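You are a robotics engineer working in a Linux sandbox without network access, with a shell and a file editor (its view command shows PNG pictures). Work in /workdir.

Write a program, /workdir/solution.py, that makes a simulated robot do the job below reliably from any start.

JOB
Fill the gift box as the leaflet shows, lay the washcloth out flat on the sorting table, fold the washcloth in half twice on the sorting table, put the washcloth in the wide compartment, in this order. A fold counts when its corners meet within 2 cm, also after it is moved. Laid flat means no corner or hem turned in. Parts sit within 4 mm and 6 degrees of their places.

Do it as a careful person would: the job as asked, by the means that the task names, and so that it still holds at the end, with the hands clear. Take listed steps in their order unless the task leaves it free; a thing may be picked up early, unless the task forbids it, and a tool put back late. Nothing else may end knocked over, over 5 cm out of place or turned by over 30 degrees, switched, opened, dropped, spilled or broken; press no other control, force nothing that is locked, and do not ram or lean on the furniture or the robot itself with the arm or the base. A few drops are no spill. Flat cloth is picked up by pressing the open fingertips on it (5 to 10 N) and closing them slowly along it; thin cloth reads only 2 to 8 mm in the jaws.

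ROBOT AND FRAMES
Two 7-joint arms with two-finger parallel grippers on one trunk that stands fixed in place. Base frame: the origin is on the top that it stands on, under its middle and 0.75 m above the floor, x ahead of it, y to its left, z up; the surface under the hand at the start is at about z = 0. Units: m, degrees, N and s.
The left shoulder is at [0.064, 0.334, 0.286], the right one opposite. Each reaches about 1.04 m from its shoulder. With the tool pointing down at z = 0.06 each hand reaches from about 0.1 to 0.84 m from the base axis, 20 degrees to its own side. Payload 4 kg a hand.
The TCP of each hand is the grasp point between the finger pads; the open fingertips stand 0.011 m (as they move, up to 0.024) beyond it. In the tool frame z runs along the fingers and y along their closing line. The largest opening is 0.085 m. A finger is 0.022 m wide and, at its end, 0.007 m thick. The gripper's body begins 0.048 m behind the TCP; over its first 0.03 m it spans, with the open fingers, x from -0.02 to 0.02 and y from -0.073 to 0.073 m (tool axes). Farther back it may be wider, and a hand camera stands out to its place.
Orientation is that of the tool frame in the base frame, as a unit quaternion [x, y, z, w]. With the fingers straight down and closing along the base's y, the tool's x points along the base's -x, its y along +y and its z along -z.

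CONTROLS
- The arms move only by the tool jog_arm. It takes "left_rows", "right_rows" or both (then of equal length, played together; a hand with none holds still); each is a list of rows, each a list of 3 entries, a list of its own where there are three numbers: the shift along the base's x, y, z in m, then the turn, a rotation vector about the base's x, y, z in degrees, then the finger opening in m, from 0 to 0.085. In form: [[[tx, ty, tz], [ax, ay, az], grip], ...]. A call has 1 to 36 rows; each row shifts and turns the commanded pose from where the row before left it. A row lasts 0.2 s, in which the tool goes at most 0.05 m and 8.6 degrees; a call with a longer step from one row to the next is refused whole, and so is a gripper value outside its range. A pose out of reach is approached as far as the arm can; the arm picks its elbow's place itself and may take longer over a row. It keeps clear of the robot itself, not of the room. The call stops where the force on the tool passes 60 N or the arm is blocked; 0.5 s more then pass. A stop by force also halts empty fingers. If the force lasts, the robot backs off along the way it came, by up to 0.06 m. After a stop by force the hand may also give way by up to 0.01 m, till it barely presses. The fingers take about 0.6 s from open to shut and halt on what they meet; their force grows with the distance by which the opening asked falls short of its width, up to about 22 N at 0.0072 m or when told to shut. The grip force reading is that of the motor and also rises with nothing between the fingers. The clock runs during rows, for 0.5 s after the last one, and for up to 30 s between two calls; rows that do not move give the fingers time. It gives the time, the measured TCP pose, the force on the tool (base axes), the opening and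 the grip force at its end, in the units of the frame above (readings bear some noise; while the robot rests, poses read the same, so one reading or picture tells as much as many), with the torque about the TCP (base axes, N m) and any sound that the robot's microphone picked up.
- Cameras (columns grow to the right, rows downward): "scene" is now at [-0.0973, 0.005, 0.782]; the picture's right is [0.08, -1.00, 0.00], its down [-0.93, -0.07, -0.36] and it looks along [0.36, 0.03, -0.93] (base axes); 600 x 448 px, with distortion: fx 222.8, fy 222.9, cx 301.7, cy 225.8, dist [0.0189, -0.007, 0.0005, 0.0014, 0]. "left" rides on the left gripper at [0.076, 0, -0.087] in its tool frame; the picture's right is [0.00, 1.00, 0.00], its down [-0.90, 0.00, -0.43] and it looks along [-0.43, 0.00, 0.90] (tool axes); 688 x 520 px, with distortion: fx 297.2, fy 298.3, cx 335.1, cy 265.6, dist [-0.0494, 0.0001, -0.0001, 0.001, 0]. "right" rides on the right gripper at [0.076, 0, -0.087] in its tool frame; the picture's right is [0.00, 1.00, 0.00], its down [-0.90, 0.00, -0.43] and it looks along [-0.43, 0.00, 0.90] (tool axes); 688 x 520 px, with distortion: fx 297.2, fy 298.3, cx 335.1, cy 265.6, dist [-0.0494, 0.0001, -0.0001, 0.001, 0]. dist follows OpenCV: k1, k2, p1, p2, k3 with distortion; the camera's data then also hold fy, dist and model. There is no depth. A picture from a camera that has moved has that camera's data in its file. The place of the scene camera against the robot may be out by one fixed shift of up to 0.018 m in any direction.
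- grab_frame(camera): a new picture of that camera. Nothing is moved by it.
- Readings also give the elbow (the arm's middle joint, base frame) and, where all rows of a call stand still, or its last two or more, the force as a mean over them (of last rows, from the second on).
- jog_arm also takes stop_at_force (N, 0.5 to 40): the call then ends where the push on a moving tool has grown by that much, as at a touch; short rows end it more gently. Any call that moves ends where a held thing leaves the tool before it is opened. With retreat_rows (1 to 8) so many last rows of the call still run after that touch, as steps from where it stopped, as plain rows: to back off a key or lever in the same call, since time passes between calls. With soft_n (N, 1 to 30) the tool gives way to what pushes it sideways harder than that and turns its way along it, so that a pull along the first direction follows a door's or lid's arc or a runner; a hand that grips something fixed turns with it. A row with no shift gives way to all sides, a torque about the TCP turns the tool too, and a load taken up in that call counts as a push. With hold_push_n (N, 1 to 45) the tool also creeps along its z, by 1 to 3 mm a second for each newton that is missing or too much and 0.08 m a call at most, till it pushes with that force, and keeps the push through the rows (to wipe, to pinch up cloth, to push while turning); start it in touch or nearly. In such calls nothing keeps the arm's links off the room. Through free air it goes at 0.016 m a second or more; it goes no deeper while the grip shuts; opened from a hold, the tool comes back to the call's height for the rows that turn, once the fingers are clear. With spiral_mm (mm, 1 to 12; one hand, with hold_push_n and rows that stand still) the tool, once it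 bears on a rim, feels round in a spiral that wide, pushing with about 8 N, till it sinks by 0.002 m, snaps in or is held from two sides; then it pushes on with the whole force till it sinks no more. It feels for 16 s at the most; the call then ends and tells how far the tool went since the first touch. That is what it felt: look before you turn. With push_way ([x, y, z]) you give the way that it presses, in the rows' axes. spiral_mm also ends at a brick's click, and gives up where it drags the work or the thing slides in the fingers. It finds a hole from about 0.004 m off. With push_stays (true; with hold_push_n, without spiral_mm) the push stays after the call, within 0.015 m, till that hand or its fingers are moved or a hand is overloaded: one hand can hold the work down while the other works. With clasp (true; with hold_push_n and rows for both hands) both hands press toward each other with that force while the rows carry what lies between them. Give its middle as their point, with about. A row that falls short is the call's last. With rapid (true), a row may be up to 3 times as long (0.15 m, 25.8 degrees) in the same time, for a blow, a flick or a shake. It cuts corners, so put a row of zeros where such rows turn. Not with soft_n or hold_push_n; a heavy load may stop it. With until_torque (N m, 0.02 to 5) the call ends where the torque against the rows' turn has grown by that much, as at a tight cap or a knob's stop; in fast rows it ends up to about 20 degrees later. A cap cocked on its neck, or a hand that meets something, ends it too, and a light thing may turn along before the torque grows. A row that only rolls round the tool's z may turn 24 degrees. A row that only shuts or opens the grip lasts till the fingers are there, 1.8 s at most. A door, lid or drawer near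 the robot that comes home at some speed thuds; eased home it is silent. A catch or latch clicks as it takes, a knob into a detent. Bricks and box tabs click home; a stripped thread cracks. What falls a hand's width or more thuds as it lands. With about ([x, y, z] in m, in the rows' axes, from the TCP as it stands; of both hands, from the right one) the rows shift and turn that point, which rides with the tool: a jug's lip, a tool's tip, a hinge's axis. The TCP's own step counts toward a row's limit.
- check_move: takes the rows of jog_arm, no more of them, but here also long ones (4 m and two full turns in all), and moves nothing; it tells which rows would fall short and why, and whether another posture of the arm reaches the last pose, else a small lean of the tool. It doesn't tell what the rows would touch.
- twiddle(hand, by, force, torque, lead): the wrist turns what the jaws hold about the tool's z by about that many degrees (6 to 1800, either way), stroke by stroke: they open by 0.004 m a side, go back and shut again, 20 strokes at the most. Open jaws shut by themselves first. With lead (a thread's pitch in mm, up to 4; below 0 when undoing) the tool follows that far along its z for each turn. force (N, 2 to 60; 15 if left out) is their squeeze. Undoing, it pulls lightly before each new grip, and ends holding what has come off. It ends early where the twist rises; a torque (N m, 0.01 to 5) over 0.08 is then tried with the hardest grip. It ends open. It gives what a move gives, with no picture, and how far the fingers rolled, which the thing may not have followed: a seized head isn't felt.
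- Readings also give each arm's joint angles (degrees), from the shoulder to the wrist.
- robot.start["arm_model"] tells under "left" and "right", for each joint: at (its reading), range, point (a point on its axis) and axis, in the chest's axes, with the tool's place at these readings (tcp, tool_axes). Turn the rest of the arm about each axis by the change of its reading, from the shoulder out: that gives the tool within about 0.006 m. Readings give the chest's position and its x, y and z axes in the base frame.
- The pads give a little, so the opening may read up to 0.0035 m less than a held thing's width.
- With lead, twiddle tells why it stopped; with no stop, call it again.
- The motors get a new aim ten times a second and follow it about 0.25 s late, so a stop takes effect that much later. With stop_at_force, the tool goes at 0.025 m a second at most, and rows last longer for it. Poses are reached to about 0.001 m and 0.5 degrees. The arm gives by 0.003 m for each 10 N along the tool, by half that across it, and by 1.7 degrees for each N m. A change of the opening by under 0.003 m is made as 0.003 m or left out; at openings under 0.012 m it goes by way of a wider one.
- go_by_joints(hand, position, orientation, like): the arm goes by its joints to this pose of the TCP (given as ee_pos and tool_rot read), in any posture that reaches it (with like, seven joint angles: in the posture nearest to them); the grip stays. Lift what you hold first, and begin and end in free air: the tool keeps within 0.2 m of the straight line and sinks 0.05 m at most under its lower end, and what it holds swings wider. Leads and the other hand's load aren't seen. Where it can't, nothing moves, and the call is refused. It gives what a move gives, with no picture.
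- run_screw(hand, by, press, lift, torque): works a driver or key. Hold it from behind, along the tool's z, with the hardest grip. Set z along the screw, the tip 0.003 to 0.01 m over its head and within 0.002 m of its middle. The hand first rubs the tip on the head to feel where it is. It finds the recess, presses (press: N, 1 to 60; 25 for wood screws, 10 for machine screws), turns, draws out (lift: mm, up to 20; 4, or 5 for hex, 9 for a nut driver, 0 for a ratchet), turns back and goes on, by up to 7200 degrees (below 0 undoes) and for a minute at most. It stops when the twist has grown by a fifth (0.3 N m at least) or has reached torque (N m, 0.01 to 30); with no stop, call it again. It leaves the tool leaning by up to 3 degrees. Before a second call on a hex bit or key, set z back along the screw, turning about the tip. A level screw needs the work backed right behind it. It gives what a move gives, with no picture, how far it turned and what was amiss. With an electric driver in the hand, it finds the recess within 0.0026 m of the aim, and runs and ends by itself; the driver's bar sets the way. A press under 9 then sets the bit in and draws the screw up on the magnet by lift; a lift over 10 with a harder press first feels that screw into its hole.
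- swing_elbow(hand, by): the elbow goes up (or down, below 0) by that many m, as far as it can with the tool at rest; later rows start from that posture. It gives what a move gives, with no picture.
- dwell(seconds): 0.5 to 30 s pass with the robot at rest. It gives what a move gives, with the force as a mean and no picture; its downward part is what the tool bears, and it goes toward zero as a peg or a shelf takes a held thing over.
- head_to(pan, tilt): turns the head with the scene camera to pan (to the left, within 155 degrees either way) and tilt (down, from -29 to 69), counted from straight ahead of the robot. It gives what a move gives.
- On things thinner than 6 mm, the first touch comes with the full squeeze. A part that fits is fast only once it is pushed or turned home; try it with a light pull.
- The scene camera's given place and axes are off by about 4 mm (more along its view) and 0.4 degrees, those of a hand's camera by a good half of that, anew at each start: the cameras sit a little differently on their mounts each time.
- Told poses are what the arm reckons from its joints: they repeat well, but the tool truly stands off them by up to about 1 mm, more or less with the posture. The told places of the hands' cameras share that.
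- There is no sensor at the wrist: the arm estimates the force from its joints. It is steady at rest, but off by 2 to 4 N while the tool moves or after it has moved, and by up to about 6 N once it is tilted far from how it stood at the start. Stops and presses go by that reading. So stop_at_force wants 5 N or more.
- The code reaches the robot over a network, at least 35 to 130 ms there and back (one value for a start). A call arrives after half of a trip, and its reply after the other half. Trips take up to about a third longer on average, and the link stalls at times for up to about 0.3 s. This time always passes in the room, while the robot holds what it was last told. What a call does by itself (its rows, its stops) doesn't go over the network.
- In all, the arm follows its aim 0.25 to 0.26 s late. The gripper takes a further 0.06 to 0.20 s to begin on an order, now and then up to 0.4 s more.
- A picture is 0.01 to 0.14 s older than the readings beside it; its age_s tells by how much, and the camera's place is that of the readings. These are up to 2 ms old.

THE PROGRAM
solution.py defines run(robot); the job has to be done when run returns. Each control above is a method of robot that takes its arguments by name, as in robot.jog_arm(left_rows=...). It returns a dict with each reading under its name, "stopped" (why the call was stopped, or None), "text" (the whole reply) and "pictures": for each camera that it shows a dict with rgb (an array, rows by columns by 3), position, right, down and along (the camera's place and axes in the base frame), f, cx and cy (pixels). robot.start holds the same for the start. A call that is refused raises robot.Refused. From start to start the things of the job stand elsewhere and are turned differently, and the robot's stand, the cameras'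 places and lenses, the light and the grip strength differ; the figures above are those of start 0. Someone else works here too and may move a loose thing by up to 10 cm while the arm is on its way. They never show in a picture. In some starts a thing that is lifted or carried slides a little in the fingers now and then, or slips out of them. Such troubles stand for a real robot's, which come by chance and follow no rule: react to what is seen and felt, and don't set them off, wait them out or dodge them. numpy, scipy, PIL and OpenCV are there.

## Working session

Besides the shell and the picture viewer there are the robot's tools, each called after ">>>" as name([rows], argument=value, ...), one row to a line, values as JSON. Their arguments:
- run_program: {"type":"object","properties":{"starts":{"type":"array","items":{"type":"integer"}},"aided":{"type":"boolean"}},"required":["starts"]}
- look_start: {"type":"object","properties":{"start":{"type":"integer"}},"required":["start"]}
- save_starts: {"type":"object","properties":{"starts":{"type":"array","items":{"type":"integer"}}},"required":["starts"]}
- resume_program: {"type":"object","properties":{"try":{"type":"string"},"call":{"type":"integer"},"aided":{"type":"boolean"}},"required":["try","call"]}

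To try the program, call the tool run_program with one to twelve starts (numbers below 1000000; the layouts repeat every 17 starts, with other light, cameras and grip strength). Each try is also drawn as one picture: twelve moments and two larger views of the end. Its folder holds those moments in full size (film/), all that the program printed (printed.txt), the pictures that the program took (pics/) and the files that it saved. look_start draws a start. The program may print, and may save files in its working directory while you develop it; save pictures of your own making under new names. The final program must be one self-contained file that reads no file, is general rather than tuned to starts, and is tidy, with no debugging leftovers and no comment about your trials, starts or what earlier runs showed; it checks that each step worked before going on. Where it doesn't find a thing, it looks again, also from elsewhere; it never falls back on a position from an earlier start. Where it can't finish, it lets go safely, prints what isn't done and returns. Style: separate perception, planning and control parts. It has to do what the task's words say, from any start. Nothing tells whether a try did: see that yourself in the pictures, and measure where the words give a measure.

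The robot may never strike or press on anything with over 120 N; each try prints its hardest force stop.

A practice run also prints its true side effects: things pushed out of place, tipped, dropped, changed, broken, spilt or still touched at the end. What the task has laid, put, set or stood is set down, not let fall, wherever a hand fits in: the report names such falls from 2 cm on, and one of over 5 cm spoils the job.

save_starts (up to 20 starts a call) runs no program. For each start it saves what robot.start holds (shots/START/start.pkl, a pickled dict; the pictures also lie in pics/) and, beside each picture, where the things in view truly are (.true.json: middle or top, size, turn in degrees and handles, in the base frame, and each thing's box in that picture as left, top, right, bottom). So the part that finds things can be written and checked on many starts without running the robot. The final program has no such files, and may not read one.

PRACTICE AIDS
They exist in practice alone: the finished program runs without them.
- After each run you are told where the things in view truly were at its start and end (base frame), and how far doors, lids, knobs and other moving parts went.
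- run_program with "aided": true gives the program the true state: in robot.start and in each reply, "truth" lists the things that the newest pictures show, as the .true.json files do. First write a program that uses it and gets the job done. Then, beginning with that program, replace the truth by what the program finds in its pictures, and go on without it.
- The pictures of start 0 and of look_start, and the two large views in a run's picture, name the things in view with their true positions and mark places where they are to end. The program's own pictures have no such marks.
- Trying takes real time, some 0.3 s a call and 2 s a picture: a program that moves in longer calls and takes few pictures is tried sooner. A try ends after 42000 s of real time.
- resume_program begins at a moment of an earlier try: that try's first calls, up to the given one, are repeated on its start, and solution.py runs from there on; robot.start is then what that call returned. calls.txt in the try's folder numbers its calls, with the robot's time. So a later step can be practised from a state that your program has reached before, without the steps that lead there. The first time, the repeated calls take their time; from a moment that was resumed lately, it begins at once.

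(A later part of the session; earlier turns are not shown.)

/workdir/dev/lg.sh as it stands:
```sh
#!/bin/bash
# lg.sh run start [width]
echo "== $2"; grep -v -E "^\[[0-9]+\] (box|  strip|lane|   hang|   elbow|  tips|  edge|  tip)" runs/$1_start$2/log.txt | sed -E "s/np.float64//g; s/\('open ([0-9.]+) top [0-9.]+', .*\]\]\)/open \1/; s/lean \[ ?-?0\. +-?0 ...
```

```bash
cd /workdir; dev/lg.sh 113 155 170 | tail -150
```

```text
[87] trail length 0.270 held c3:10mm end c1:2mm flaw 0.4
[88] pinched left z 0.0050 op 0.0029 gf 21.7 c1:27mm
[89] trail length 0.299 held c1:2mm end c3:36mm flaw 1.4
[90] pinched left z 0.0056 op 0.0065 gf 4.7 c3:15mm
[91] trail length 0.298 held c3:31mm end c1:25mm flaw 0.6
[92] pinched left z 0.0102 op 0.0032 gf 21.0 c1:19mm
[93] trail length 0.329 held c1:26mm end c3:2mm flaw 0.3
[94] pinched right z 0.0057 op 0.0043 gf 21.6 lean [-9. -5. 0.] c3:80mm
[96] apex [0.305, 0.098, 0.004] len 0.244 ang 91 flaw 0.3 c0:0mm
[97] pinched right z 0.0049 op 0.0032 gf 7.9 c0:26mm
[97] felt 0.2475 -53 False
[98] survey t 832.0 area 1.01 flat True open 1.00
[99] pinched left z 0.0049 op 0.0029 gf 21.0 c0:21mm
[100] trail length 0.291 held c0:3mm end c2:8mm flaw 0.6
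[101] pinched left z 0.0105 op 0.004 gf 2.4 c2:26mm
[102] trail length 0.293 held c2:14mm end c0:1mm flaw 0.4
[103] pinched left z 0.0051 op 0.0032 gf 21.8 c0:24mm
[104] trail length 0.329 held c0:2mm end c2:1mm flaw 0.3
[105] pinched right z 0.0107 op 0.0067 gf 7.5 lean [-6. -3. 0.] c2:49mm
[107] apex [0.347, 0.045, 0.004] len 0.245 ang 121 flaw 1.6 c1:46mm
[108] pinched right z 0.0071 op 0.0065 gf 4.2 lean [ -0. -10. 0.] c1:19mm
[108] felt 0.2450 -53 True
[108] felt 0.2507 126 False
[109] survey t 973.0 area 0.98 flat False open 0.97
[110] pinched left z 0.0047 op 0.0053 gf 4.4 c0:30mm
[111] trail length 0.334 held c0:1mm end c2:1mm flaw 0.4
[112] pinched right z 0.0050 op 0.0079 gf 5.9 lean [-1. -3. 0.] c2:50mm
[114] apex [0.271, 0.034, 0.004] len 0.175 ang 116 flaw 1.4 c3:4mm
[114] apex [0.343, 0.016, 0.004] len 0.228 ang 123 flaw 1.7 c1:21mm
[115] pinched right z 0.0086 op 0.01 gf 18.8 lean [ -2. -15. 0.] c1:6mm
[115] felt 0.2318 -53 True
[115] felt 0.2486 126 False
[116] survey t 1057.8 area 0.98 flat True open 0.97
[117] pinched left z 0.0043 op 0.0056 gf 1.9 c3:27mm
[118] trail length 0.346 held c3:2mm end c1:1mm flaw 0.3
[119] pinched right z 0.0040 op 0.0043 gf 21.4 c1:83mm
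[121] apex [0.203, 0.063, 0.004] len 0.154 ang 118 flaw 1.5 c0:83mm
[121] Flattening starts over: no side corner landed in the open
[121] unwind right [85.3, -18.7, 140.7, 93.7, 12.6, 72.0, 8.0]
[121] -> [-61.9, 16.3, 1.6, 92.2, -0.5, 71.6, 18.5]
[122] survey t 1125.2 area 0.74 flat False open 0.71
[123] pinched left z 0.0045 op 0.0053 gf 5.7 c3:28mm
[124] trail length 0.345 held c3:1mm end c1:1mm flaw 0.3
[125] pinched right z 0.0046 op 0.006 gf 4.4 lean [-4. -3. 0.] c1:83mm
[127] apex [0.214, 0.072, 0.004] len 0.167 ang 121 flaw 1.6 c0:70mm
[127] Flattening starts over: no side corner landed in the open
[128] survey t 1180.5 area 0.74 flat False open 0.71
[128] check: left hand would fall short: row 10, 11, 12, 13, 14 (row 10: the arm would meet the other arm; short by 0.019 m and 8.0 degrees; another posture of the arm re
[129] pinched left z 0.0068 op 0.0084 gf 7.5 c0:41mm
[130] trail length 0.245 held c0:51mm end c2:1mm flaw 0.3
[131] pinched left z 0.0076 op 0.0016 gf 21.5 c2:23mm
[131] jog left t 1224.5 [0.195, -0.034, 0.186] goal [0.104, -0.101, 0.059] yaw 68/61 F [-0.5 0.4 0.6] op 0.0 stopped in row 12 (left hand): the held thing left the tool
[131] Flattening starts over: stopped in row 12 (left hand): the held thing left the tool
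[132] survey t 1229.9 area 0.36 flat False open 0.36
[133] pinched left z 0.0079 op 0.0048 gf 22.1 c3:72mm
[134] trail length 0.250 held c3:79mm end c1:28mm flaw 0.6
[135] pinched left z 0.0075 op 0.0056 gf 3.2 c1:19mm
[136] trail length 0.279 held c1:26mm end c3:1mm flaw 0.3
[137] pinched left z 0.0104 op 0.0 gf 17.7 c3:22mm
[137] pinched left z 0.0091 op 0.0056 gf 2.6 lean [-4. 4. 0.] c3:22mm
[138] trail length 0.291 held c3:4mm end c1:110mm flaw 1.0
[139] pinched left z 0.0078 op 0.0065 gf 6.5 c1:77mm
[140] trail length 0.265 held c0:60mm end c3:3mm flaw 0.3
[141] pinched left z 0.0050 op 0.0024 gf 21.5 c3:23mm
[142] trail length 0.292 held c3:1mm end c1:59mm flaw 2.2
[142] Flattening starts over: no corner came free
[143] survey t 1379.1 area 0.54 flat False open 0.53
[144] pinched left z 0.0102 op 0.0079 gf 6.8 c2:30mm
[145] trail length 0.268 held c2:5mm end c0:2mm flaw 0.6
[146] pinched left z 0.0052 op 0.0029 gf 21.9 c0:22mm
[147] trail length 0.295 held c0:8mm end c2:57mm flaw 0.5
[148] pinched left z 0.0088 op 0.0076 gf 5.2 c2:29mm
[149] trail length 0.311 held c2:73mm end c0:0mm flaw 0.5
[150] pinched right z 0.0067 op 0.006 gf 2.7 lean [-2. -2. 0.] c1:71mm
[152] apex [0.306, 0.071, 0.004] len 0.225 ang 94 flaw 0.4 c1:2mm
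[153] pinched right z 0.0035 op 0.0043 gf 2.7 lean [-3. -2. 0.] c1:25mm
[153] felt 0.2493 -53 False
[154] survey t 1513.4 area 0.92 flat False open 0.91
[155] pinched left z 0.0047 op 0.0032 gf 22.0 c1:21mm
[156] trail length 0.321 held c1:4mm end c3:35mm flaw 0.3
[157] pinched left z 0.0074 op 0.006 gf 5.8 c3:30mm
[158] trail length 0.263 held c3:32mm end c1:0mm flaw 0.3
[159] pinched left z 0.0093 op 0.0019 gf 21.2 c2:18mm
[160] trail length 0.264 held c1:2mm end c3:28mm flaw 2.0
[161] pinched left z 0.0077 op 0.006 gf 17.0 c3:38mm
[162] trail length 0.246 held c3:86mm end c0:1mm flaw 0.3
[163] pinched left z 0.0073 op 0.0036 gf 10.7 c1:21mm
[164] trail length 0.319 held c0:4mm end c2:18mm flaw 1.0
[165] pinched right z 0.0067 op 0.0065 gf 15.6 lean [-5. -2. 0.] c2:54mm
[167] Flattening starts over: no corner of the cloth is in sight
[167] jog left t 1662.7 [0.134, -0.075, 0.088] goal [0.134, -0.075, 0.1] yaw 37/36 F [-0.1 1.4 -0.3] op 0.0248 the left arm fell short
[167] ['left hand out of reach, approached as far as the arm can: row 3 (row 3: the arm would meet the other arm; short by 0.012 m and 0.0 degrees)']
[168] survey t 1671.4 area 0.44 flat False open 0.42
[169] pinched left z 0.0049 op 0.0072 gf 17.1 c1:41mm
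[170] trail length 0.248 held c2:82mm end c0:59mm flaw 1.0
[171] pinched left z 0.0083 op 0.0043 gf 22.2 c0:33mm
[172] trail length 0.216 held c0:65mm end c2:1mm flaw 0.3
[173] pinched left z 0.0051 op 0.0 gf 17.3 c2:24mm
[173] pinched left z 0.0038 op 0.0048 gf 2.8 lean [-4. 4. 0.] c2:25mm
[174] trail length 0.336 held c2:2mm end c0:28mm flaw 0.5
[175] pinched right z 0.0120 op 0.0072 gf 18.8 lean [-4. -3. 0.] c1:73mm
[177] apex [0.338, 0.039, 0.004] len 0.233 ang 91 flaw 0.2 c3:1mm
[178] pinched right z 0.0065 op 0.0024 gf 21.6 lean [ 3. -15. 0.] c3:27mm
[178] felt 0.2463 -53 True
[178] felt 0.2472 126 False
[178] jog left t 1817.6 [0.149, 0.059, 0.119] goal [0.161, 0.139, 0.032] yaw -22/-9 F [0.2 1. 0.6] op 0.0029 stopped in row 14 (right hand): the held thing left the tool
[178] jog right t 1817.6 [0.391, 0.022, 0.118] goal [0.4, 0.103, 0.032] yaw 95/81 F [-0.6 0.4 1.3] op 0.0 stopped in row 14 (right hand): the held thing left the tool
[178] Flattening starts over: stopped in row 14 (right hand): the held thing left the tool
[178] jog right t 1825.7 [0.606, -0.237, 0.242] goal [0.672, -0.318, 0.28] yaw 126/135 F [0.3 1.4 1.6] op 0.0852 the right arm fell short
[178] ['right hand out of reach, approached as far as the arm can: row 9 (row 9: joint 1 at its end (1 is at the shoulder); short by 0.025 m and 2.0 degrees)']
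[178] jog right t 1827.4 [0.607, -0.238, 0.243] goal [0.672, -0.318, 0.28] yaw 126/135 F [0.8 1.4 1. ] op 0.0852 the right arm fell short
[178] ['right hand out of reach, approached as far as the arm can: row 1 (row 1: joint 1 at its end (1 is at the shoulder); short by 0.035 m and 3.0 degrees)']
[178] unwind right [-175.5, -32.7, -89.6, 108.0, -33.0, 75.9, 41.2]
[178] -> [-64.1, 16.3, -1.6, 92.3, 0.6, 71.3, 17.2]
[180] survey t 1841.7 area 0.74 flat False open 0.73
[181] pinched left z 0.0069 op 0.0072 gf 6.3 c2:31mm
[182] pinched right z 0.0079 op 0.0067 gf 2.9 lean [ -4. -10. 0.] c3:36mm
[183] survey t 1881.0 area 0.94 flat False open 0.92
[184] pinched left z 0.0049 op 0.006 gf 2.6 c1:27mm
[185] trail length 0.348 held c1:1mm end c3:1mm flaw 0.3
[186] pinched right z 0.0049 op 0.0065 gf 3.4 c3:83mm
[188] apex [0.348, 0.049, 0.004] len 0.247 ang 111 flaw 1.2 c2:59mm
[189] pinched right z 0.0045 op 0.0072 gf 3.5 lean [-6. 2. 0.] c2:32mm
[189] felt 0.2491 -53 False
[190] survey t 1955.7 area 0.95 flat False open 0.92
[191] pinched left z 0.0071 op 0.004 gf 2.2 lean [ 1. -15. 0.] c0:28mm
[192] trail length 0.360 held c0:3mm end c2:1mm flaw 0.3
[193] pinched right z 0.0046 op 0.0048 gf 21.6 c2:86mm
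[195] apex [0.34, 0.073, 0.004] len 0.252 ang 108 flaw 1.0 c1:50mm
[196] pinched right z 0.0059 op 0.0084 gf 5.7 lean [-3. -1. 0.] c1:23mm
[196] felt 0.2499 -53 False
[197] survey t 2030.0 area 0.98 flat False open 0.95
[198] pinched left z 0.0066 op 0.0048 gf 4.0 lean [ -0. -15. 0.] c3:27mm
[199] trail length 0.354 held c3:2mm end c1:1mm flaw 0.5
[200] pinched right z 0.0041 op 0.006 gf 3.1 c1:82mm
[202] apex [0.229, 0.074, 0.004] len 0.176 ang 135 flaw 2.3 c0:68mm
[202] Flattening starts over: no side corner landed in the open
[202] Traceback (most recent call last):
 File "solution.py", line 2500, in run
 cloth.pack()
 ~~~~~~~~~~^^
 File "solution.py", line 2400, in pack
 cloth, plans = self.flatten()
 ~~~~~~~~~~~~^^
 File "solution.py", line 2264, in flatten
 raise Failed("the washcloth did not come to lie flat")
<run_path>.Failed: the washcloth did not come to lie flat

[202] Not done: lay the washcloth flat, fold it twice and put it in the box (the washcloth did not come to lie flat).
[202] end 2078.5
```

```bash
cd /workdir; dev/lg.sh 113 155 170 | head -150 | tail -75; cat src/p_cloth_job.py
```

```text
[35] purple jar t 213.3
[36] lid ('[-0.3, -0.4, -1.6] y0.0 t0/3.8@-109', 31)
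[37] lid ('[-0.0, -0.4, 0.3] y0.0 t0/0.8@198', 55)
[37] grasp purple jar Grasp(along=0.0, depth=0.013712971401004647, lean=-12, width=0.037, wide=0.0544) yaws 15 15 room 0.0120 0.0090
[38] gripped 0.0372 [-0.6 0.3 1.3]
[39] box (array([ 0.1, -0.5, 0. ]), '0.05', 26)
[39] above [0.1, 0.7, -0.9] y0.0 t0/0.5@158 op 0.0372
[39] trim [-0.1 -0.1 -0.1] -0.20 -> [-0.2 -0.2 -0.3] -0.20
[39] seat 0.0003 0 0 [0.2 1. 0.1] False
[39] end off [-0.2 -0.2 0.3] 0.21
[40] box (array([-0.1, -0.1, 0. ]), '0.00', 35)
[40] placed [0.3, -0.5, 0.5] y0.0 t0/0.0@45 True [0.3 0.4 0. ]
[40] orange jar t 238.9
[41] lid ('[1.0, -0.3, 2.0] y0.0 t0/2.0@72', 29)
[42] lid ('[0.2, -1.1, 0.6] y0.0 t0/2.4@-127', 50)
[42] grasp orange jar Grasp(along=0.0, depth=0.016, lean=0, width=0.037, wide=0.0544) yaws 45 45 room 0.0120 0.0066
[43] gripped 0.0379 [-1.1 1.7 1.7]
[44] box (array([0.1, 0.7, 0. ]), '0.01', 36)
[44] above [0.4, -0.2, -0.4] y0.0 t0/0.2@225 op 0.0379
[44] trim [ 0. -0.4 0.1] 0.03 -> [-0. -0.4 -0.2] 0.03
[44] seat 0.0002 0 0 [0.8 1.7 0.8] False
[44] end off [-0.2 -0.8 0.2] -0.18
[45] box (array([ 0.1, -0.1, 0. ]), '-0.03', 39)
[45] placed [1.2, -0.6, -0.5] y0.0 t0/0.0@45 True [ 1.1 -0.3 0. ]
[45] blue jar t 264.4
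[46] lid ('[0.2, -1.0, 2.6] y0.0 t0/1.7@43', 29)
[47] lid ('[-0.6, -1.6, 0.7] y0.0 t0/3.0@-115', 52)
[47] grasp blue jar Grasp(along=0.0, depth=0.016, lean=0, width=0.037, wide=0.0544) yaws -0 -0 room 0.0120 0.0057
[48] gripped 0.0376 [0.2 2. 1. ]
[49] box (array([0.2, 0.1, 0. ]), '-0.03', 53)
[49] above [-0.5, -0.2, 0.3] y0.0 t0/0.3@71 op 0.0376
[49] trim [1. 0.4 0.1] 0.34 -> [-0.8 -0.1 0.2] -0.24
[49] seat 0.0002 0 0 [ 0.3 1.5 -0.2] False
[49] end off [0.6 0.3 0.2] 0.24
[50] box (array([ 0. , -0.1, 0. ]), '0.00', 68)
[50] placed [0.8, 0.4, -0.5] y0.0 t0/0.0@45 True [0.3 0.9 0. ]
[50] BOX DONE 292.0
[53] survey t 318.9 area 0.29 flat False open 0.28
[54] pinched left z 0.0077 op 0.006 gf 7.3 c2:37mm
[55] trail length 0.240 held c2:36mm end c0:1mm flaw 0.7
[56] pinched left z 0.0125 op 0.0 gf 16.3 c0:27mm
[56] pinched left z 0.0083 op 0.0048 gf 3.4 lean [-6. -0. 0.] c0:27mm
[56] jog left t 366.5 [0.151, -0.068, 0.127] goal [0.104, -0.101, 0.059] yaw 65/61 F [-0.3 0.8 0.9] op 0.0 stopped in row 15 (left hand): the held thing left the tool
[56] Flattening starts over: stopped in row 15 (left hand): the held thing left the tool
[57] survey t 372.7 area 0.42 flat False open 0.41
[58] pinched left z 0.0052 op 0.0029 gf 22.3 c3:25mm
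[59] trail length 0.335 held c3:1mm end c1:2mm flaw 0.3
[60] pinched right z 0.0073 op 0.0048 gf 21.8 lean [-11. 0. 0.] c1:53mm
[62] apex [0.296, 0.103, 0.004] len 0.240 ang 90 flaw 0.2 c2:1mm
[63] pinched right z 0.0047 op 0.0016 gf 22.1 c2:26mm
[63] jog left t 421.3 [0.176, 0.047, 0.275] goal [0.185, 0.072, 0.314] yaw -21/-34 F [-1.5 2.6 0.2] op 0.0024 stopped in row 11 (right hand): the held thing left the tool
[63] jog right t 421.3 [0.368, 0.045, 0.273] goal [0.386, 0.041, 0.314] yaw 109/106 F [0.1 1.2 1.1] op 0.0 stopped in row 11 (right hand): the held thing left the tool
[63] Flattening starts over: stopped in row 11 (right hand): the held thing left the tool
[64] survey t 432.1 area 0.36 flat False open 0.36
[65] pinched left z 0.0048 op 0.0056 gf 2.1 c1:23mm
[66] trail length 0.282 held c1:1mm end c3:58mm flaw 0.4
[66] jog left t 462.4 [0.354, -0.024, 0.369] goal [0.37, -0.02, 0.096] yaw 178/185 F [-1.8 2.1 -0.1] op 0.0376 the left arm fell short
[66] ['left hand out of reach, approached as far as the arm can: row 23 (row 23: joint 6 at its end (1 is at the shoulder); short by 0.015 m and 6.0 degrees)']
[67] pinched left z 0.0143 op 0.0 gf 17.5 c3:32mm
[67] pinched left z 0.0109 op 0.0067 gf 15.4 lean [-1. 6. 0.] c3:32mm
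[68] trail length 0.266 held c3:74mm end c2:1mm flaw 0.4
[69] pinched left z 0.0084 op 0.0 gf 17.6 c1:21mm
[69] pinched left z 0.0055 op 0.0056 gf 2.7 lean [-6. -2. 0.] c1:21mm
[70] trail length 0.255 held c2:5mm end c3:114mm flaw 0.6
[71] pinched left z 0.0148 op 0.0053 gf 4.4 c3:95mm
[72] trail length 0.249 held c3:84mm end c1:0mm flaw 0.3
[73] pinched left z 0.0049 op 0.0048 gf 3.7 c1:23mm
[74] trail length 0.301 held c1:1mm end c3:1mm flaw 0.2
[75] pinched right z 0.0075 op 0.0076 gf 4.6 c3:85mm
[77] apex [0.189, -0.111, 0.004] len 0.066 ang 139 flaw 2.5 c1:66mm
[77] Flattening starts over: no side corner landed in the open
[78] survey t 606.9 area 0.45 flat False open 0.44
[79] pinched left z 0.0080 op 0.0084 gf 17.6 c1:30mm
[80] trail length 0.346 held c1:6mm end c3:2mm flaw 0.2
[81] pinched right z 0.0048 op 0.0043 gf 21.5 lean [-4. -3. 0.] c3:79mm
# ======================================================================================
# The job: the washcloth
# ======================================================================================

class ClothWork(Worker):

    def check_held(self, *hands):
        if not all(map(self.arms.grips_something, hands)):
            raise Failed("the cloth slipped out of the fingers")

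    def survey(self, hand, target, height=0.38, z=0.004, yaws=(45, 225, 135, 90, 180, 270)):
        """The cloth's whole outline, looked for at `target` first and then elsewhere."""
        for attempt in range(4):
            pose = plan_view(self.room, hand, at_height(target, 0), height, yaws)
            outline = find_cloth(self.look_from(hand, pose), self.room, z)
            log_outline(self.arms, hand, outline) #DBG
            if outline is not None and (outline.whole or attempt > 1):
                return outline
            if outline is None:
                outline = find_cloth(self.arms.look("scene"), self.room)
            if outline is not None:
                target = outline.centre
            height, yaws = height + 0.03, yaws[1:] + yaws[:1]
        raise Failed("the washcloth is not in sight")

    def gets_at(self, hand, pinch):
        return self.arms.can_follow({hand: [pinch.pose(pinch.opening, z) for z in (0.1, 0.0)]})

    def pinch(self, hand, pinch, corner=True, z=0.004):
        """Take the rim; a last look from close above corrects the aim at a corner."""
        above = pinch.pose(pinch.opening, pinch.height + 0.053)
        outline = find_cloth(self.look_from(hand, above), self.room, z)
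        log_outline(self.arms, hand, outline) #DBG
        if outline is None or min(span(p, pinch.point) for p in outline.points) > 0.02:
            raise Failed("the cloth is no longer where it was seen")
        seen = outline.corner_near(pinch.point, 0.015) if corner else None
        return self.gather(hand, replace(pinch, point=seen.point) if seen else pinch)

    def gather(self, hand, pinch):
        """Press the open fingers on the cloth and close them along it."""
        arms = self.arms
        for slant in (0, 6):
            pinch = replace(pinch, lean=pinch.lean + unit(pinch.inward) * slant)
            arms.go(hand, pinch.pose(pinch.opening, pinch.height))
            if not arms.probe({hand: pinch.pose(pinch.opening, -0.008)}):
                raise Failed("the fingers did not meet the table")
            z = arms.pose(hand).tip[2] #DBG
            openings = [*np.linspace(pinch.opening, 0.38 * pinch.opening, 4), 0.0, 0.0]
            arms.press(hand, [pinch.pose(opening) for opening in openings], force=8.0)
            print("  pinched", hand, "z %.4f" % z, "op", arms.opening(hand), "gf", arms.reading[hand + "_grip_force"], "lean", np.round(pinch.lean), true_gap(arms.pose(hand).tip)) #DBG
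            if arms.grips_something(hand):
                return pinch
            arms.go(hand, arms.pose(hand).raised(0.015))
        raise Failed("the fingers did not catch the cloth")

    def let_go(self, *hands, opening=0.025):
        """Open the hands where they are and lift them off."""
        poses = {hand: self.arms.pose(hand).opened(opening) for hand in hands}
        with suppress(Stopped):
            self.arms.move({hand: [pose, pose, pose.raised(max(0.0, 0.1 - pose.p[2]))]
                            for hand, pose in poses.items()})

    def give_up_hold(self):
        """Lower what the hands still hold onto the table, as far as they can, and let go."""
        paths = {}
        for hand in filter(self.arms.grips_something, HANDS):
            pose = self.arms.pose(hand)
            tip = self.spread.at(SIDE[hand] * 0.085, 0.03, 0.04)
            low = plan_pose(self.room, hand, tip, pose.yaw, grips=(0.025,))
            if low is not None and pose.p[2] > 0.08:
                low = low.opened(0.0)
                paths[hand] = [low.raised(pose.p[2] - low.p[2]), low]
        with suppress(Stopped):
            if paths:
                self.arms.move(paths, step=0.03)
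        for hand in HANDS:
            self.let_go(hand)

    def first_pinch(self, outline, tried):
        """A pinch for the left hand at the most corner-like place of a crumpled cloth."""
        def promise(corner):
            return (min(corner.flaw, 2.5) - 15 * span(corner.point, outline.centre)
                    + 3 * sum(span(corner.point, point) < 0.02 for point in tried))

        places = [(corner.point, corner.inward) for corner in sorted(outline.corners, key=promise)]
        for index in range(0, len(outline.points), 15):
            middle, way = outline.line(index, -0.015, 0.015)
            places.append((middle, bearing(way) + 90))
        for point, inward in places:
            pinch = plan_pinch(self.room, "left", point, inward, lambda pinch: 0 < pinch.yaw < 200)
            if pinch and self.gets_at("left", pinch):
                tried.append(point)
                return pinch
        raise Failed("the cloth lies where no hand gets at it")

    def outline_at(self, hand, target, height, yaws):
        pose = plan_view(self.room, hand, at_height(target, 0), height, yaws)
        outline = find_cloth(self.look_from(hand, pose), self.room)
        log_outline(self.arms, hand, outline) #DBG
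        if outline is None or not outline.corners:
            raise Failed("no corner of the cloth is in sight")
        return outline

    def trail(self, pinch):
        """Hang the cloth from the left hand and draw it out; returns its outline and far end."""
        arms, way = self.arms, self.lane[1]
        self.park("right")
        self.pinch("left", pinch)
        poses = plan_trail(self.room, self.lane)
        start = arms.pose("left")
        lift = start.blend(poses[0], 0.4)
        arms.go("left", start.raised(0.04), lift.raised(0.3 - lift.p[2]), poses[0], step=0.035)
        arms.wait(0.6)
        arms.go("left", *poses[1:], step=0.03)
        self.check_held("left")
        held = arms.pose("left").tip
        outline = self.outline_at("right", held + unit(way) * 0.28, 0.25, [way + 90, way + 270])
        end = max(outline.corners, key=lambda corner: span(corner.point, held) - 0.01 * corner.flaw)
        print(" trail length %.3f" % span(end.point, held), "held", true_gap(held), "end", true_gap(end.point), "flaw %.1f" % end.flaw) #DBG
        return outline, end

    def take_corner_and_flank(self, pinch):
        """End with a corner in the left hand and the rim near the opposite one in the right.

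        What hangs lowest is always a corner, and from a corner the cloth trails longest.
        """
        for attempt in range(5):
            outline, end = self.trail(pinch)
            held = self.arms.pose("left").tip
            if span(end.point, held) > (0.3 if attempt else 0.33):
                for pinch in plan_flank_pinches(self.room, outline, end, held):
                    if self.gets_at("right", pinch):
                        return self.pinch("right", pinch, corner=False)
            self.park("right")
            self.let_go("left")
            pinch = plan_pinch(self.room, "left", end.point, end.inward,
                               lambda pinch: 0 < pinch.yaw < 200)
            if pinch is None:
                break
        raise Failed("no corner came free")

    def draw_out_hem(self, pinch):
        """Get both ends of a hem into the hands; returns the yaws that may leave it untwisted."""
        arms, spread = self.arms, self.spread
        pinch = self.take_corner_and_flank(pinch)
        paths = plan_drape(self.room, spread, max(pinch.yaw + spread.yaw - self.lane[1], 65))
        self.lift({hand: paths[hand][:2] for hand in HANDS})
        arms.look("left"); print("   hang", true_cloth(), [ab(arms.pose(h).tip) for h in HANDS]) #DBG
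        arms.move({hand: paths[hand][2:] for hand in HANDS}, step=0.025)
        self.let_go("right")
        self.check_held("left")
        held = arms.pose("left").tip
        outline = self.outline_at("right", spread.at(0.015, 0.05), 0.22, [spread.yaw + 180])
        for corner in sorted(outline.corners, key=lambda corner: 0.015 * corner.flaw
                             - spread.to_local(corner.point)[1]):
            length = span(corner.point, held)
            print("   apex", ab(corner.point), "len %.3f ang %.0f flaw %.1f" % (length, corner.angle, corner.flaw), true_gap(corner.point)) #DBG
            if corner.flaw < 2 and 0.18 < length < CLOTH_SIDE + 0.01 and spread.to_local(corner.point)[1] > 0:
                plan = plan_hem_pinch(self.room, "right", corner, held, spread)
                if plan:
                    self.pinch("right", plan[0])
                    return [{"left": spread.yaw + turn, "right": plan[1]} for turn in (0, 180)]
        raise Failed("no side corner landed in the open")

    def take_free_hem(self, outline):
        """Take both ends of a hem that lies open on the leaflet's side, if there is one."""
        for right, left in free_hems(outline):
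            if abs(wrap(bearing(right.point - left.point) - self.spread.yaw)) > 50:
                continue
            plans = {"left": plan_hem_pinch(self.room, "left", left, right.point, self.spread),
                     "right": plan_hem_pinch(self.room, "right", right, left.point, self.spread)}
            if all(plans.values()):
                for hand, (pinch, _) in plans.items():
                    self.pinch(hand, pinch)
                squares = {hand: square for hand, (_, square) in plans.items()}
                self.lift({hand: [pose] for hand, pose in plan_stretch(self.spread, squares, SLACK_HEM).items()})
                return squares, span(left.point, right.point) - CLOTH_SIDE + HEM_IN_HAND
        return None

    def lift(self, paths):
        """Raise the cloth in both hands onto `paths` without pulling it taut on the way."""
        ways = {}
        for hand, path in paths.items():
            part_way = self.arms.pose(hand).blend(path[0], 0.3)
            ways[hand] = [part_way.raised(0.15 - part_way.p[2])] + path
        self.arms.carry(ways, step=0.03)
        self.check_held(*HANDS)

    def feel_hem(self, choices):
        """The yaws at which the hem is longest, as a twist shortens it, and its length."""
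        arms, felt = self.arms, []

        def slack(squares):
            return {hand: [pose] for hand, pose in plan_stretch(self.spread, squares, SLACK_HEM).items()}

        self.lift(slack(choices[0]))
        for squares in choices:
            arms.move(slack(squares))
            met = arms.probe(plan_stretch(self.spread, squares, HEM_IN_HAND + 0.008), 6.0, step=0.0015)
            self.check_held(*HANDS)
            felt.append((arms.tips_apart() - 0.004 * len(felt), squares))
            print(" felt %.4f" % arms.tips_apart(), squares, met) #DBG
            arms.move(slack(squares))
            if not met:
                break
        length, squares = max(felt, key=lambda pair: pair[0])
        if length < HEM_IN_HAND - 0.03:
            raise Failed("the hands do not hold the ends of one hem")
        arms.move(slack(squares))
        return squares, length

    def lay_flat(self, squares, length):
        paths = plan_lay(self.room, self.spread, squares, min(length - 0.005, HEM_IN_HAND))
        self.arms.carry({hand: paths[hand][:2] for hand in HANDS}, step=0.025)
        self.arms.wait(0.6)
        self.arms.move({hand: paths[hand][2:] for hand in HANDS}, step=0.022)
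        self.check_held(*HANDS)
        self.let_go(*HANDS)

    def make_room(self):
        self.park("right")
        self.find_leaflet()
        poses = plan_nudge(self.room)
        if poses:
            self.travel("left", poses[0])
            self.arms.go("left", poses[1], poses[1].blend(poses[0], 0.4).raised(0.03), step=0.012)
            self.find_leaflet()
        self.lane, self.spread = plan_lane(self.room), plan_spread(self.room)
        self.strip = plan_strip(self.room, self.spread)
        print("lane", ab(self.lane[0]), self.lane[1], "spread", ab(self.spread.origin), self.spread.yaw + 45) #DBG

    def flatten(self):
        """Returns the flat cloth's frame and the pinches at its far corners."""
        tried, relaid = [], False
        for _ in range(18):
            try:
                self.park("right")
                outline = self.survey("left", self.spread.origin)
                print("survey t", self.arms.reading["t"], "area %.2f" % (outline.area / CLOTH_SIDE ** 2), "flat", flat_corners(outline) is not None, true_cloth()) #DBG
                if self.room.over_box(outline.centre):
                    self.fetch(outline)
                    continue
                plan = flat_corners(outline) and plan_far_pinches(self.room, outline, self.spread.yaw)
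                if plan:
                    return plan
                hem = None if relaid else self.take_free_hem(outline)
                relaid = hem is not None
                self.lay_flat(*(hem or self.feel_hem(self.draw_out_hem(self.first_pinch(outline, tried)))))
            except Failed as trouble:
                print("Flattening starts over:", trouble)
                self.give_up_hold()
        raise Failed("the washcloth did not come to lie flat")

    def corner_below(self, cameras, expected, within, flaw, z=0.004):
        """The outline and its corner near `expected`, seen by a hand that holds the cloth up."""
        for camera in cameras:
            outline = find_cloth(self.arms.look(camera), self.room, z)
            log_outline(self.arms, camera, outline) #DBG
            corner = outline and outline.corner_near(expected, within, flaw)
            if corner:
                print("   lower", camera, ab(corner.point - expected), true_gap(corner.point)) #DBG
                return outline, corner
        raise Failed("the corner to fold onto is not in sight")

    def approach(self, landings):
        self.arms.move({hand: landing.approach(self.room, hand) for hand, landing in landings.items()},
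                       step=0.02)
        self.check_held(*landings)

    def release(self, landings):
        paths = {hand: landing.release(self.room, hand) for hand, landing in landings.items()}
        print("   land", {h: (ab(p[0].tip), np.round(ab(p[0].lean)[:2]).tolist()) for h, p in paths.items()}) #DBG
        self.arms.move({hand: path[:1] for hand, path in paths.items()}, step=0.012)
        with suppress(Stopped):
            self.arms.move({hand: path[1:] for hand, path in paths.items()})

    def fold_first(self, cloth, plans):
        """Both hands take the far hem, draw the cloth away from the robot and fold it toward it."""
        note_order(cloth) #DBG
        strip = self.strip
        for hand, (pinch, _) in plans.items():
            self.pinch(hand, pinch)
        squares = {hand: square for hand, (_, square) in plans.items()}
        self.arms.move(plan_draw_back(self.room, cloth, strip, squares), step=0.02)
        self.check_held(*HANDS)
        lower = {hand: self.corner_below((hand, OTHER[hand]), strip.at(side * CLOTH_SIDE / 2, 0),
                                         0.06, 2)[1].point for hand, side in SIDE.items()}
        self.approach(first_fold_landings(lower, strip))
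        for hand in HANDS:
            with suppress(Failed):
                lower[hand] = self.corner_below((hand,), lower[hand], 0.02, 1)[1].point
        self.release(first_fold_landings(lower, strip))

    def slide(self, poses):
        """Shift the cloth over the table under the left hand's open fingers."""
        self.travel("left", poses[0].raised(0.03))
        if not self.arms.probe({"left": poses[0].raised(-0.005)}):
            raise Failed("the fingers did not meet the table")
        self.arms.press("left", poses, force=6.0)
        self.let_go("left", opening=poses[0].grip)

    def fold_second(self):
        """The left hand takes the end near the box, draws the cloth on and folds it back."""
        for _ in range(3):
            outline = self.check_fold(self.strip.at(0, 0.065), ONE_FOLD, (0.286, 0.145))
            strip, far = far_end(outline, self.strip.yaw)
            plan = plan_second_fold(self.room, far, strip.yaw)
            if plan:
                break
            self.slide(plan_slide(self.room, strip, far))
        else:
            raise Failed("the cloth stays too near the box")
        self.pinch("left", plan[0], corner=False)
        self.arms.go("left", *plan[1], step=0.02)
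        self.check_held("left")
        outline, corner = self.corner_below(("left",), strip.at(-0.036, CLOTH_SIDE / 4), 0.05, 2, ONE_FOLD)
        landings = {"left": second_fold_landing(outline.along(corner, END_FROM_FOLD + 0.005), strip.yaw)}
        self.approach(landings)
        self.release(landings)

    def check_fold(self, target, z, most):
        """The folded cloth's outline. Corners that miss each other make it longer or wider."""
        self.park("right")
        outline = self.survey("left", target, 0.26, z)
        _, sides = cloth_frame(outline, self.strip.yaw)
        print("  FOLD rect", np.round(sides, 4), "area %.4f" % outline.area, gaps()) #DBG
        if (sides > most).any() or outline.area < 0.73 * np.prod(most):
            raise Failed("the corners do not meet")
        return outline

    def view_compartment(self):
        box = self.room.box
        view = self.look_at("right", box.at(0, WIDE_MIDDLE), 0.25, [box.yaw + turn for turn in (90, 180, 270)])
        self.follow_box(view)
        return view

    def pad_in_box(self):
        """The pad's outline in the wide compartment; one that is not square has come apart."""
        box = self.room.box
        outline = find_cloth(self.view_compartment(), self.room, BOX_FLOOR + 0.014)
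        log_outline(self.arms, "right", outline) #DBG
        if outline is None or not self.room.over_box(outline.centre):
            raise Failed("the cloth is not in the wide compartment")
        sides = cloth_frame(outline, box.yaw)[1]
        print("  INBOX", gaps(), np.round(self.room.box.to_local(true_corners()).mean(0), 3).tolist(), np.round(corner_stack(outline, self.room.box), 3), np.round(sides, 3), "area %.4f" % outline.area) #DBG
        if sides.min() < 0.122 or sides.max() > 0.163:
            raise Failed("the folds have come apart")
        return outline

    def stow(self, outline):
        arms = self.arms
        self.park("left")
        self.view_compartment()
        pinch, poses, release = plan_stow(self.room, *cloth_frame(outline, self.strip.yaw + 90))
        self.pinch("right", pinch, corner=False, z=TWO_FOLDS)
        arms.go("right", *poses[:3], step=0.02)
        self.check_held("right")
        arms.go("right", *poses[3:6], step=0.02)
        arms.go("right", *poses[6:], step=0.012)
        self.check_held("right")
        arms.go("right", *release)

    def tuck(self):
        """The walls bring the corners together again that have drawn apart on the way."""
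        stack = corner_stack(self.pad_in_box(), self.room.box)
        (above, down, home, off), pat = plan_tuck(self.room, stack)
        self.travel("right", above)
        self.arms.go("right", down, step=0.012)
        self.arms.go("right", home, home, step=0.006)
        self.arms.go("right", off, step=0.012)
        self.arms.look("right"); print("  TUCKED", gaps()) #DBG
        self.arms.go("right", pat[0], *pat, step=0.012)
        for turn in (180, 90, 270): self.look_at("right", self.room.box.at(-0.078, 0.131, 0.03), 0.17, [self.room.box.yaw + turn, self.room.box.yaw + 180]) #DBG
        self.pad_in_box()

    def fetch(self, outline):
        """Take a cloth that has not come to lie as it should out of the box again."""
        pinch, poses = plan_fetch(self.room, outline.centre, self.spread)
        self.park("left")
        self.travel("right", pinch.pose(pinch.opening, 0.1))
        self.gather("right", pinch)
        self.arms.go("right", *poses, step=0.03)
        self.let_go("right")

    def pack(self):
        self.make_room()
        for _ in range(6):
            cloth, plans = self.flatten()
            try:
                self.fold_first(cloth, plans)
                self.fold_second()
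                self.stow(self.check_fold(self.strip.at(0.035, 0.065), TWO_FOLDS, (0.15, 0.145)))
                return self.tuck()
            except Failed as trouble:
                print("Folding starts over:", trouble)
                self.give_up_hold()
        raise Failed("the washcloth is not folded and packed")
```

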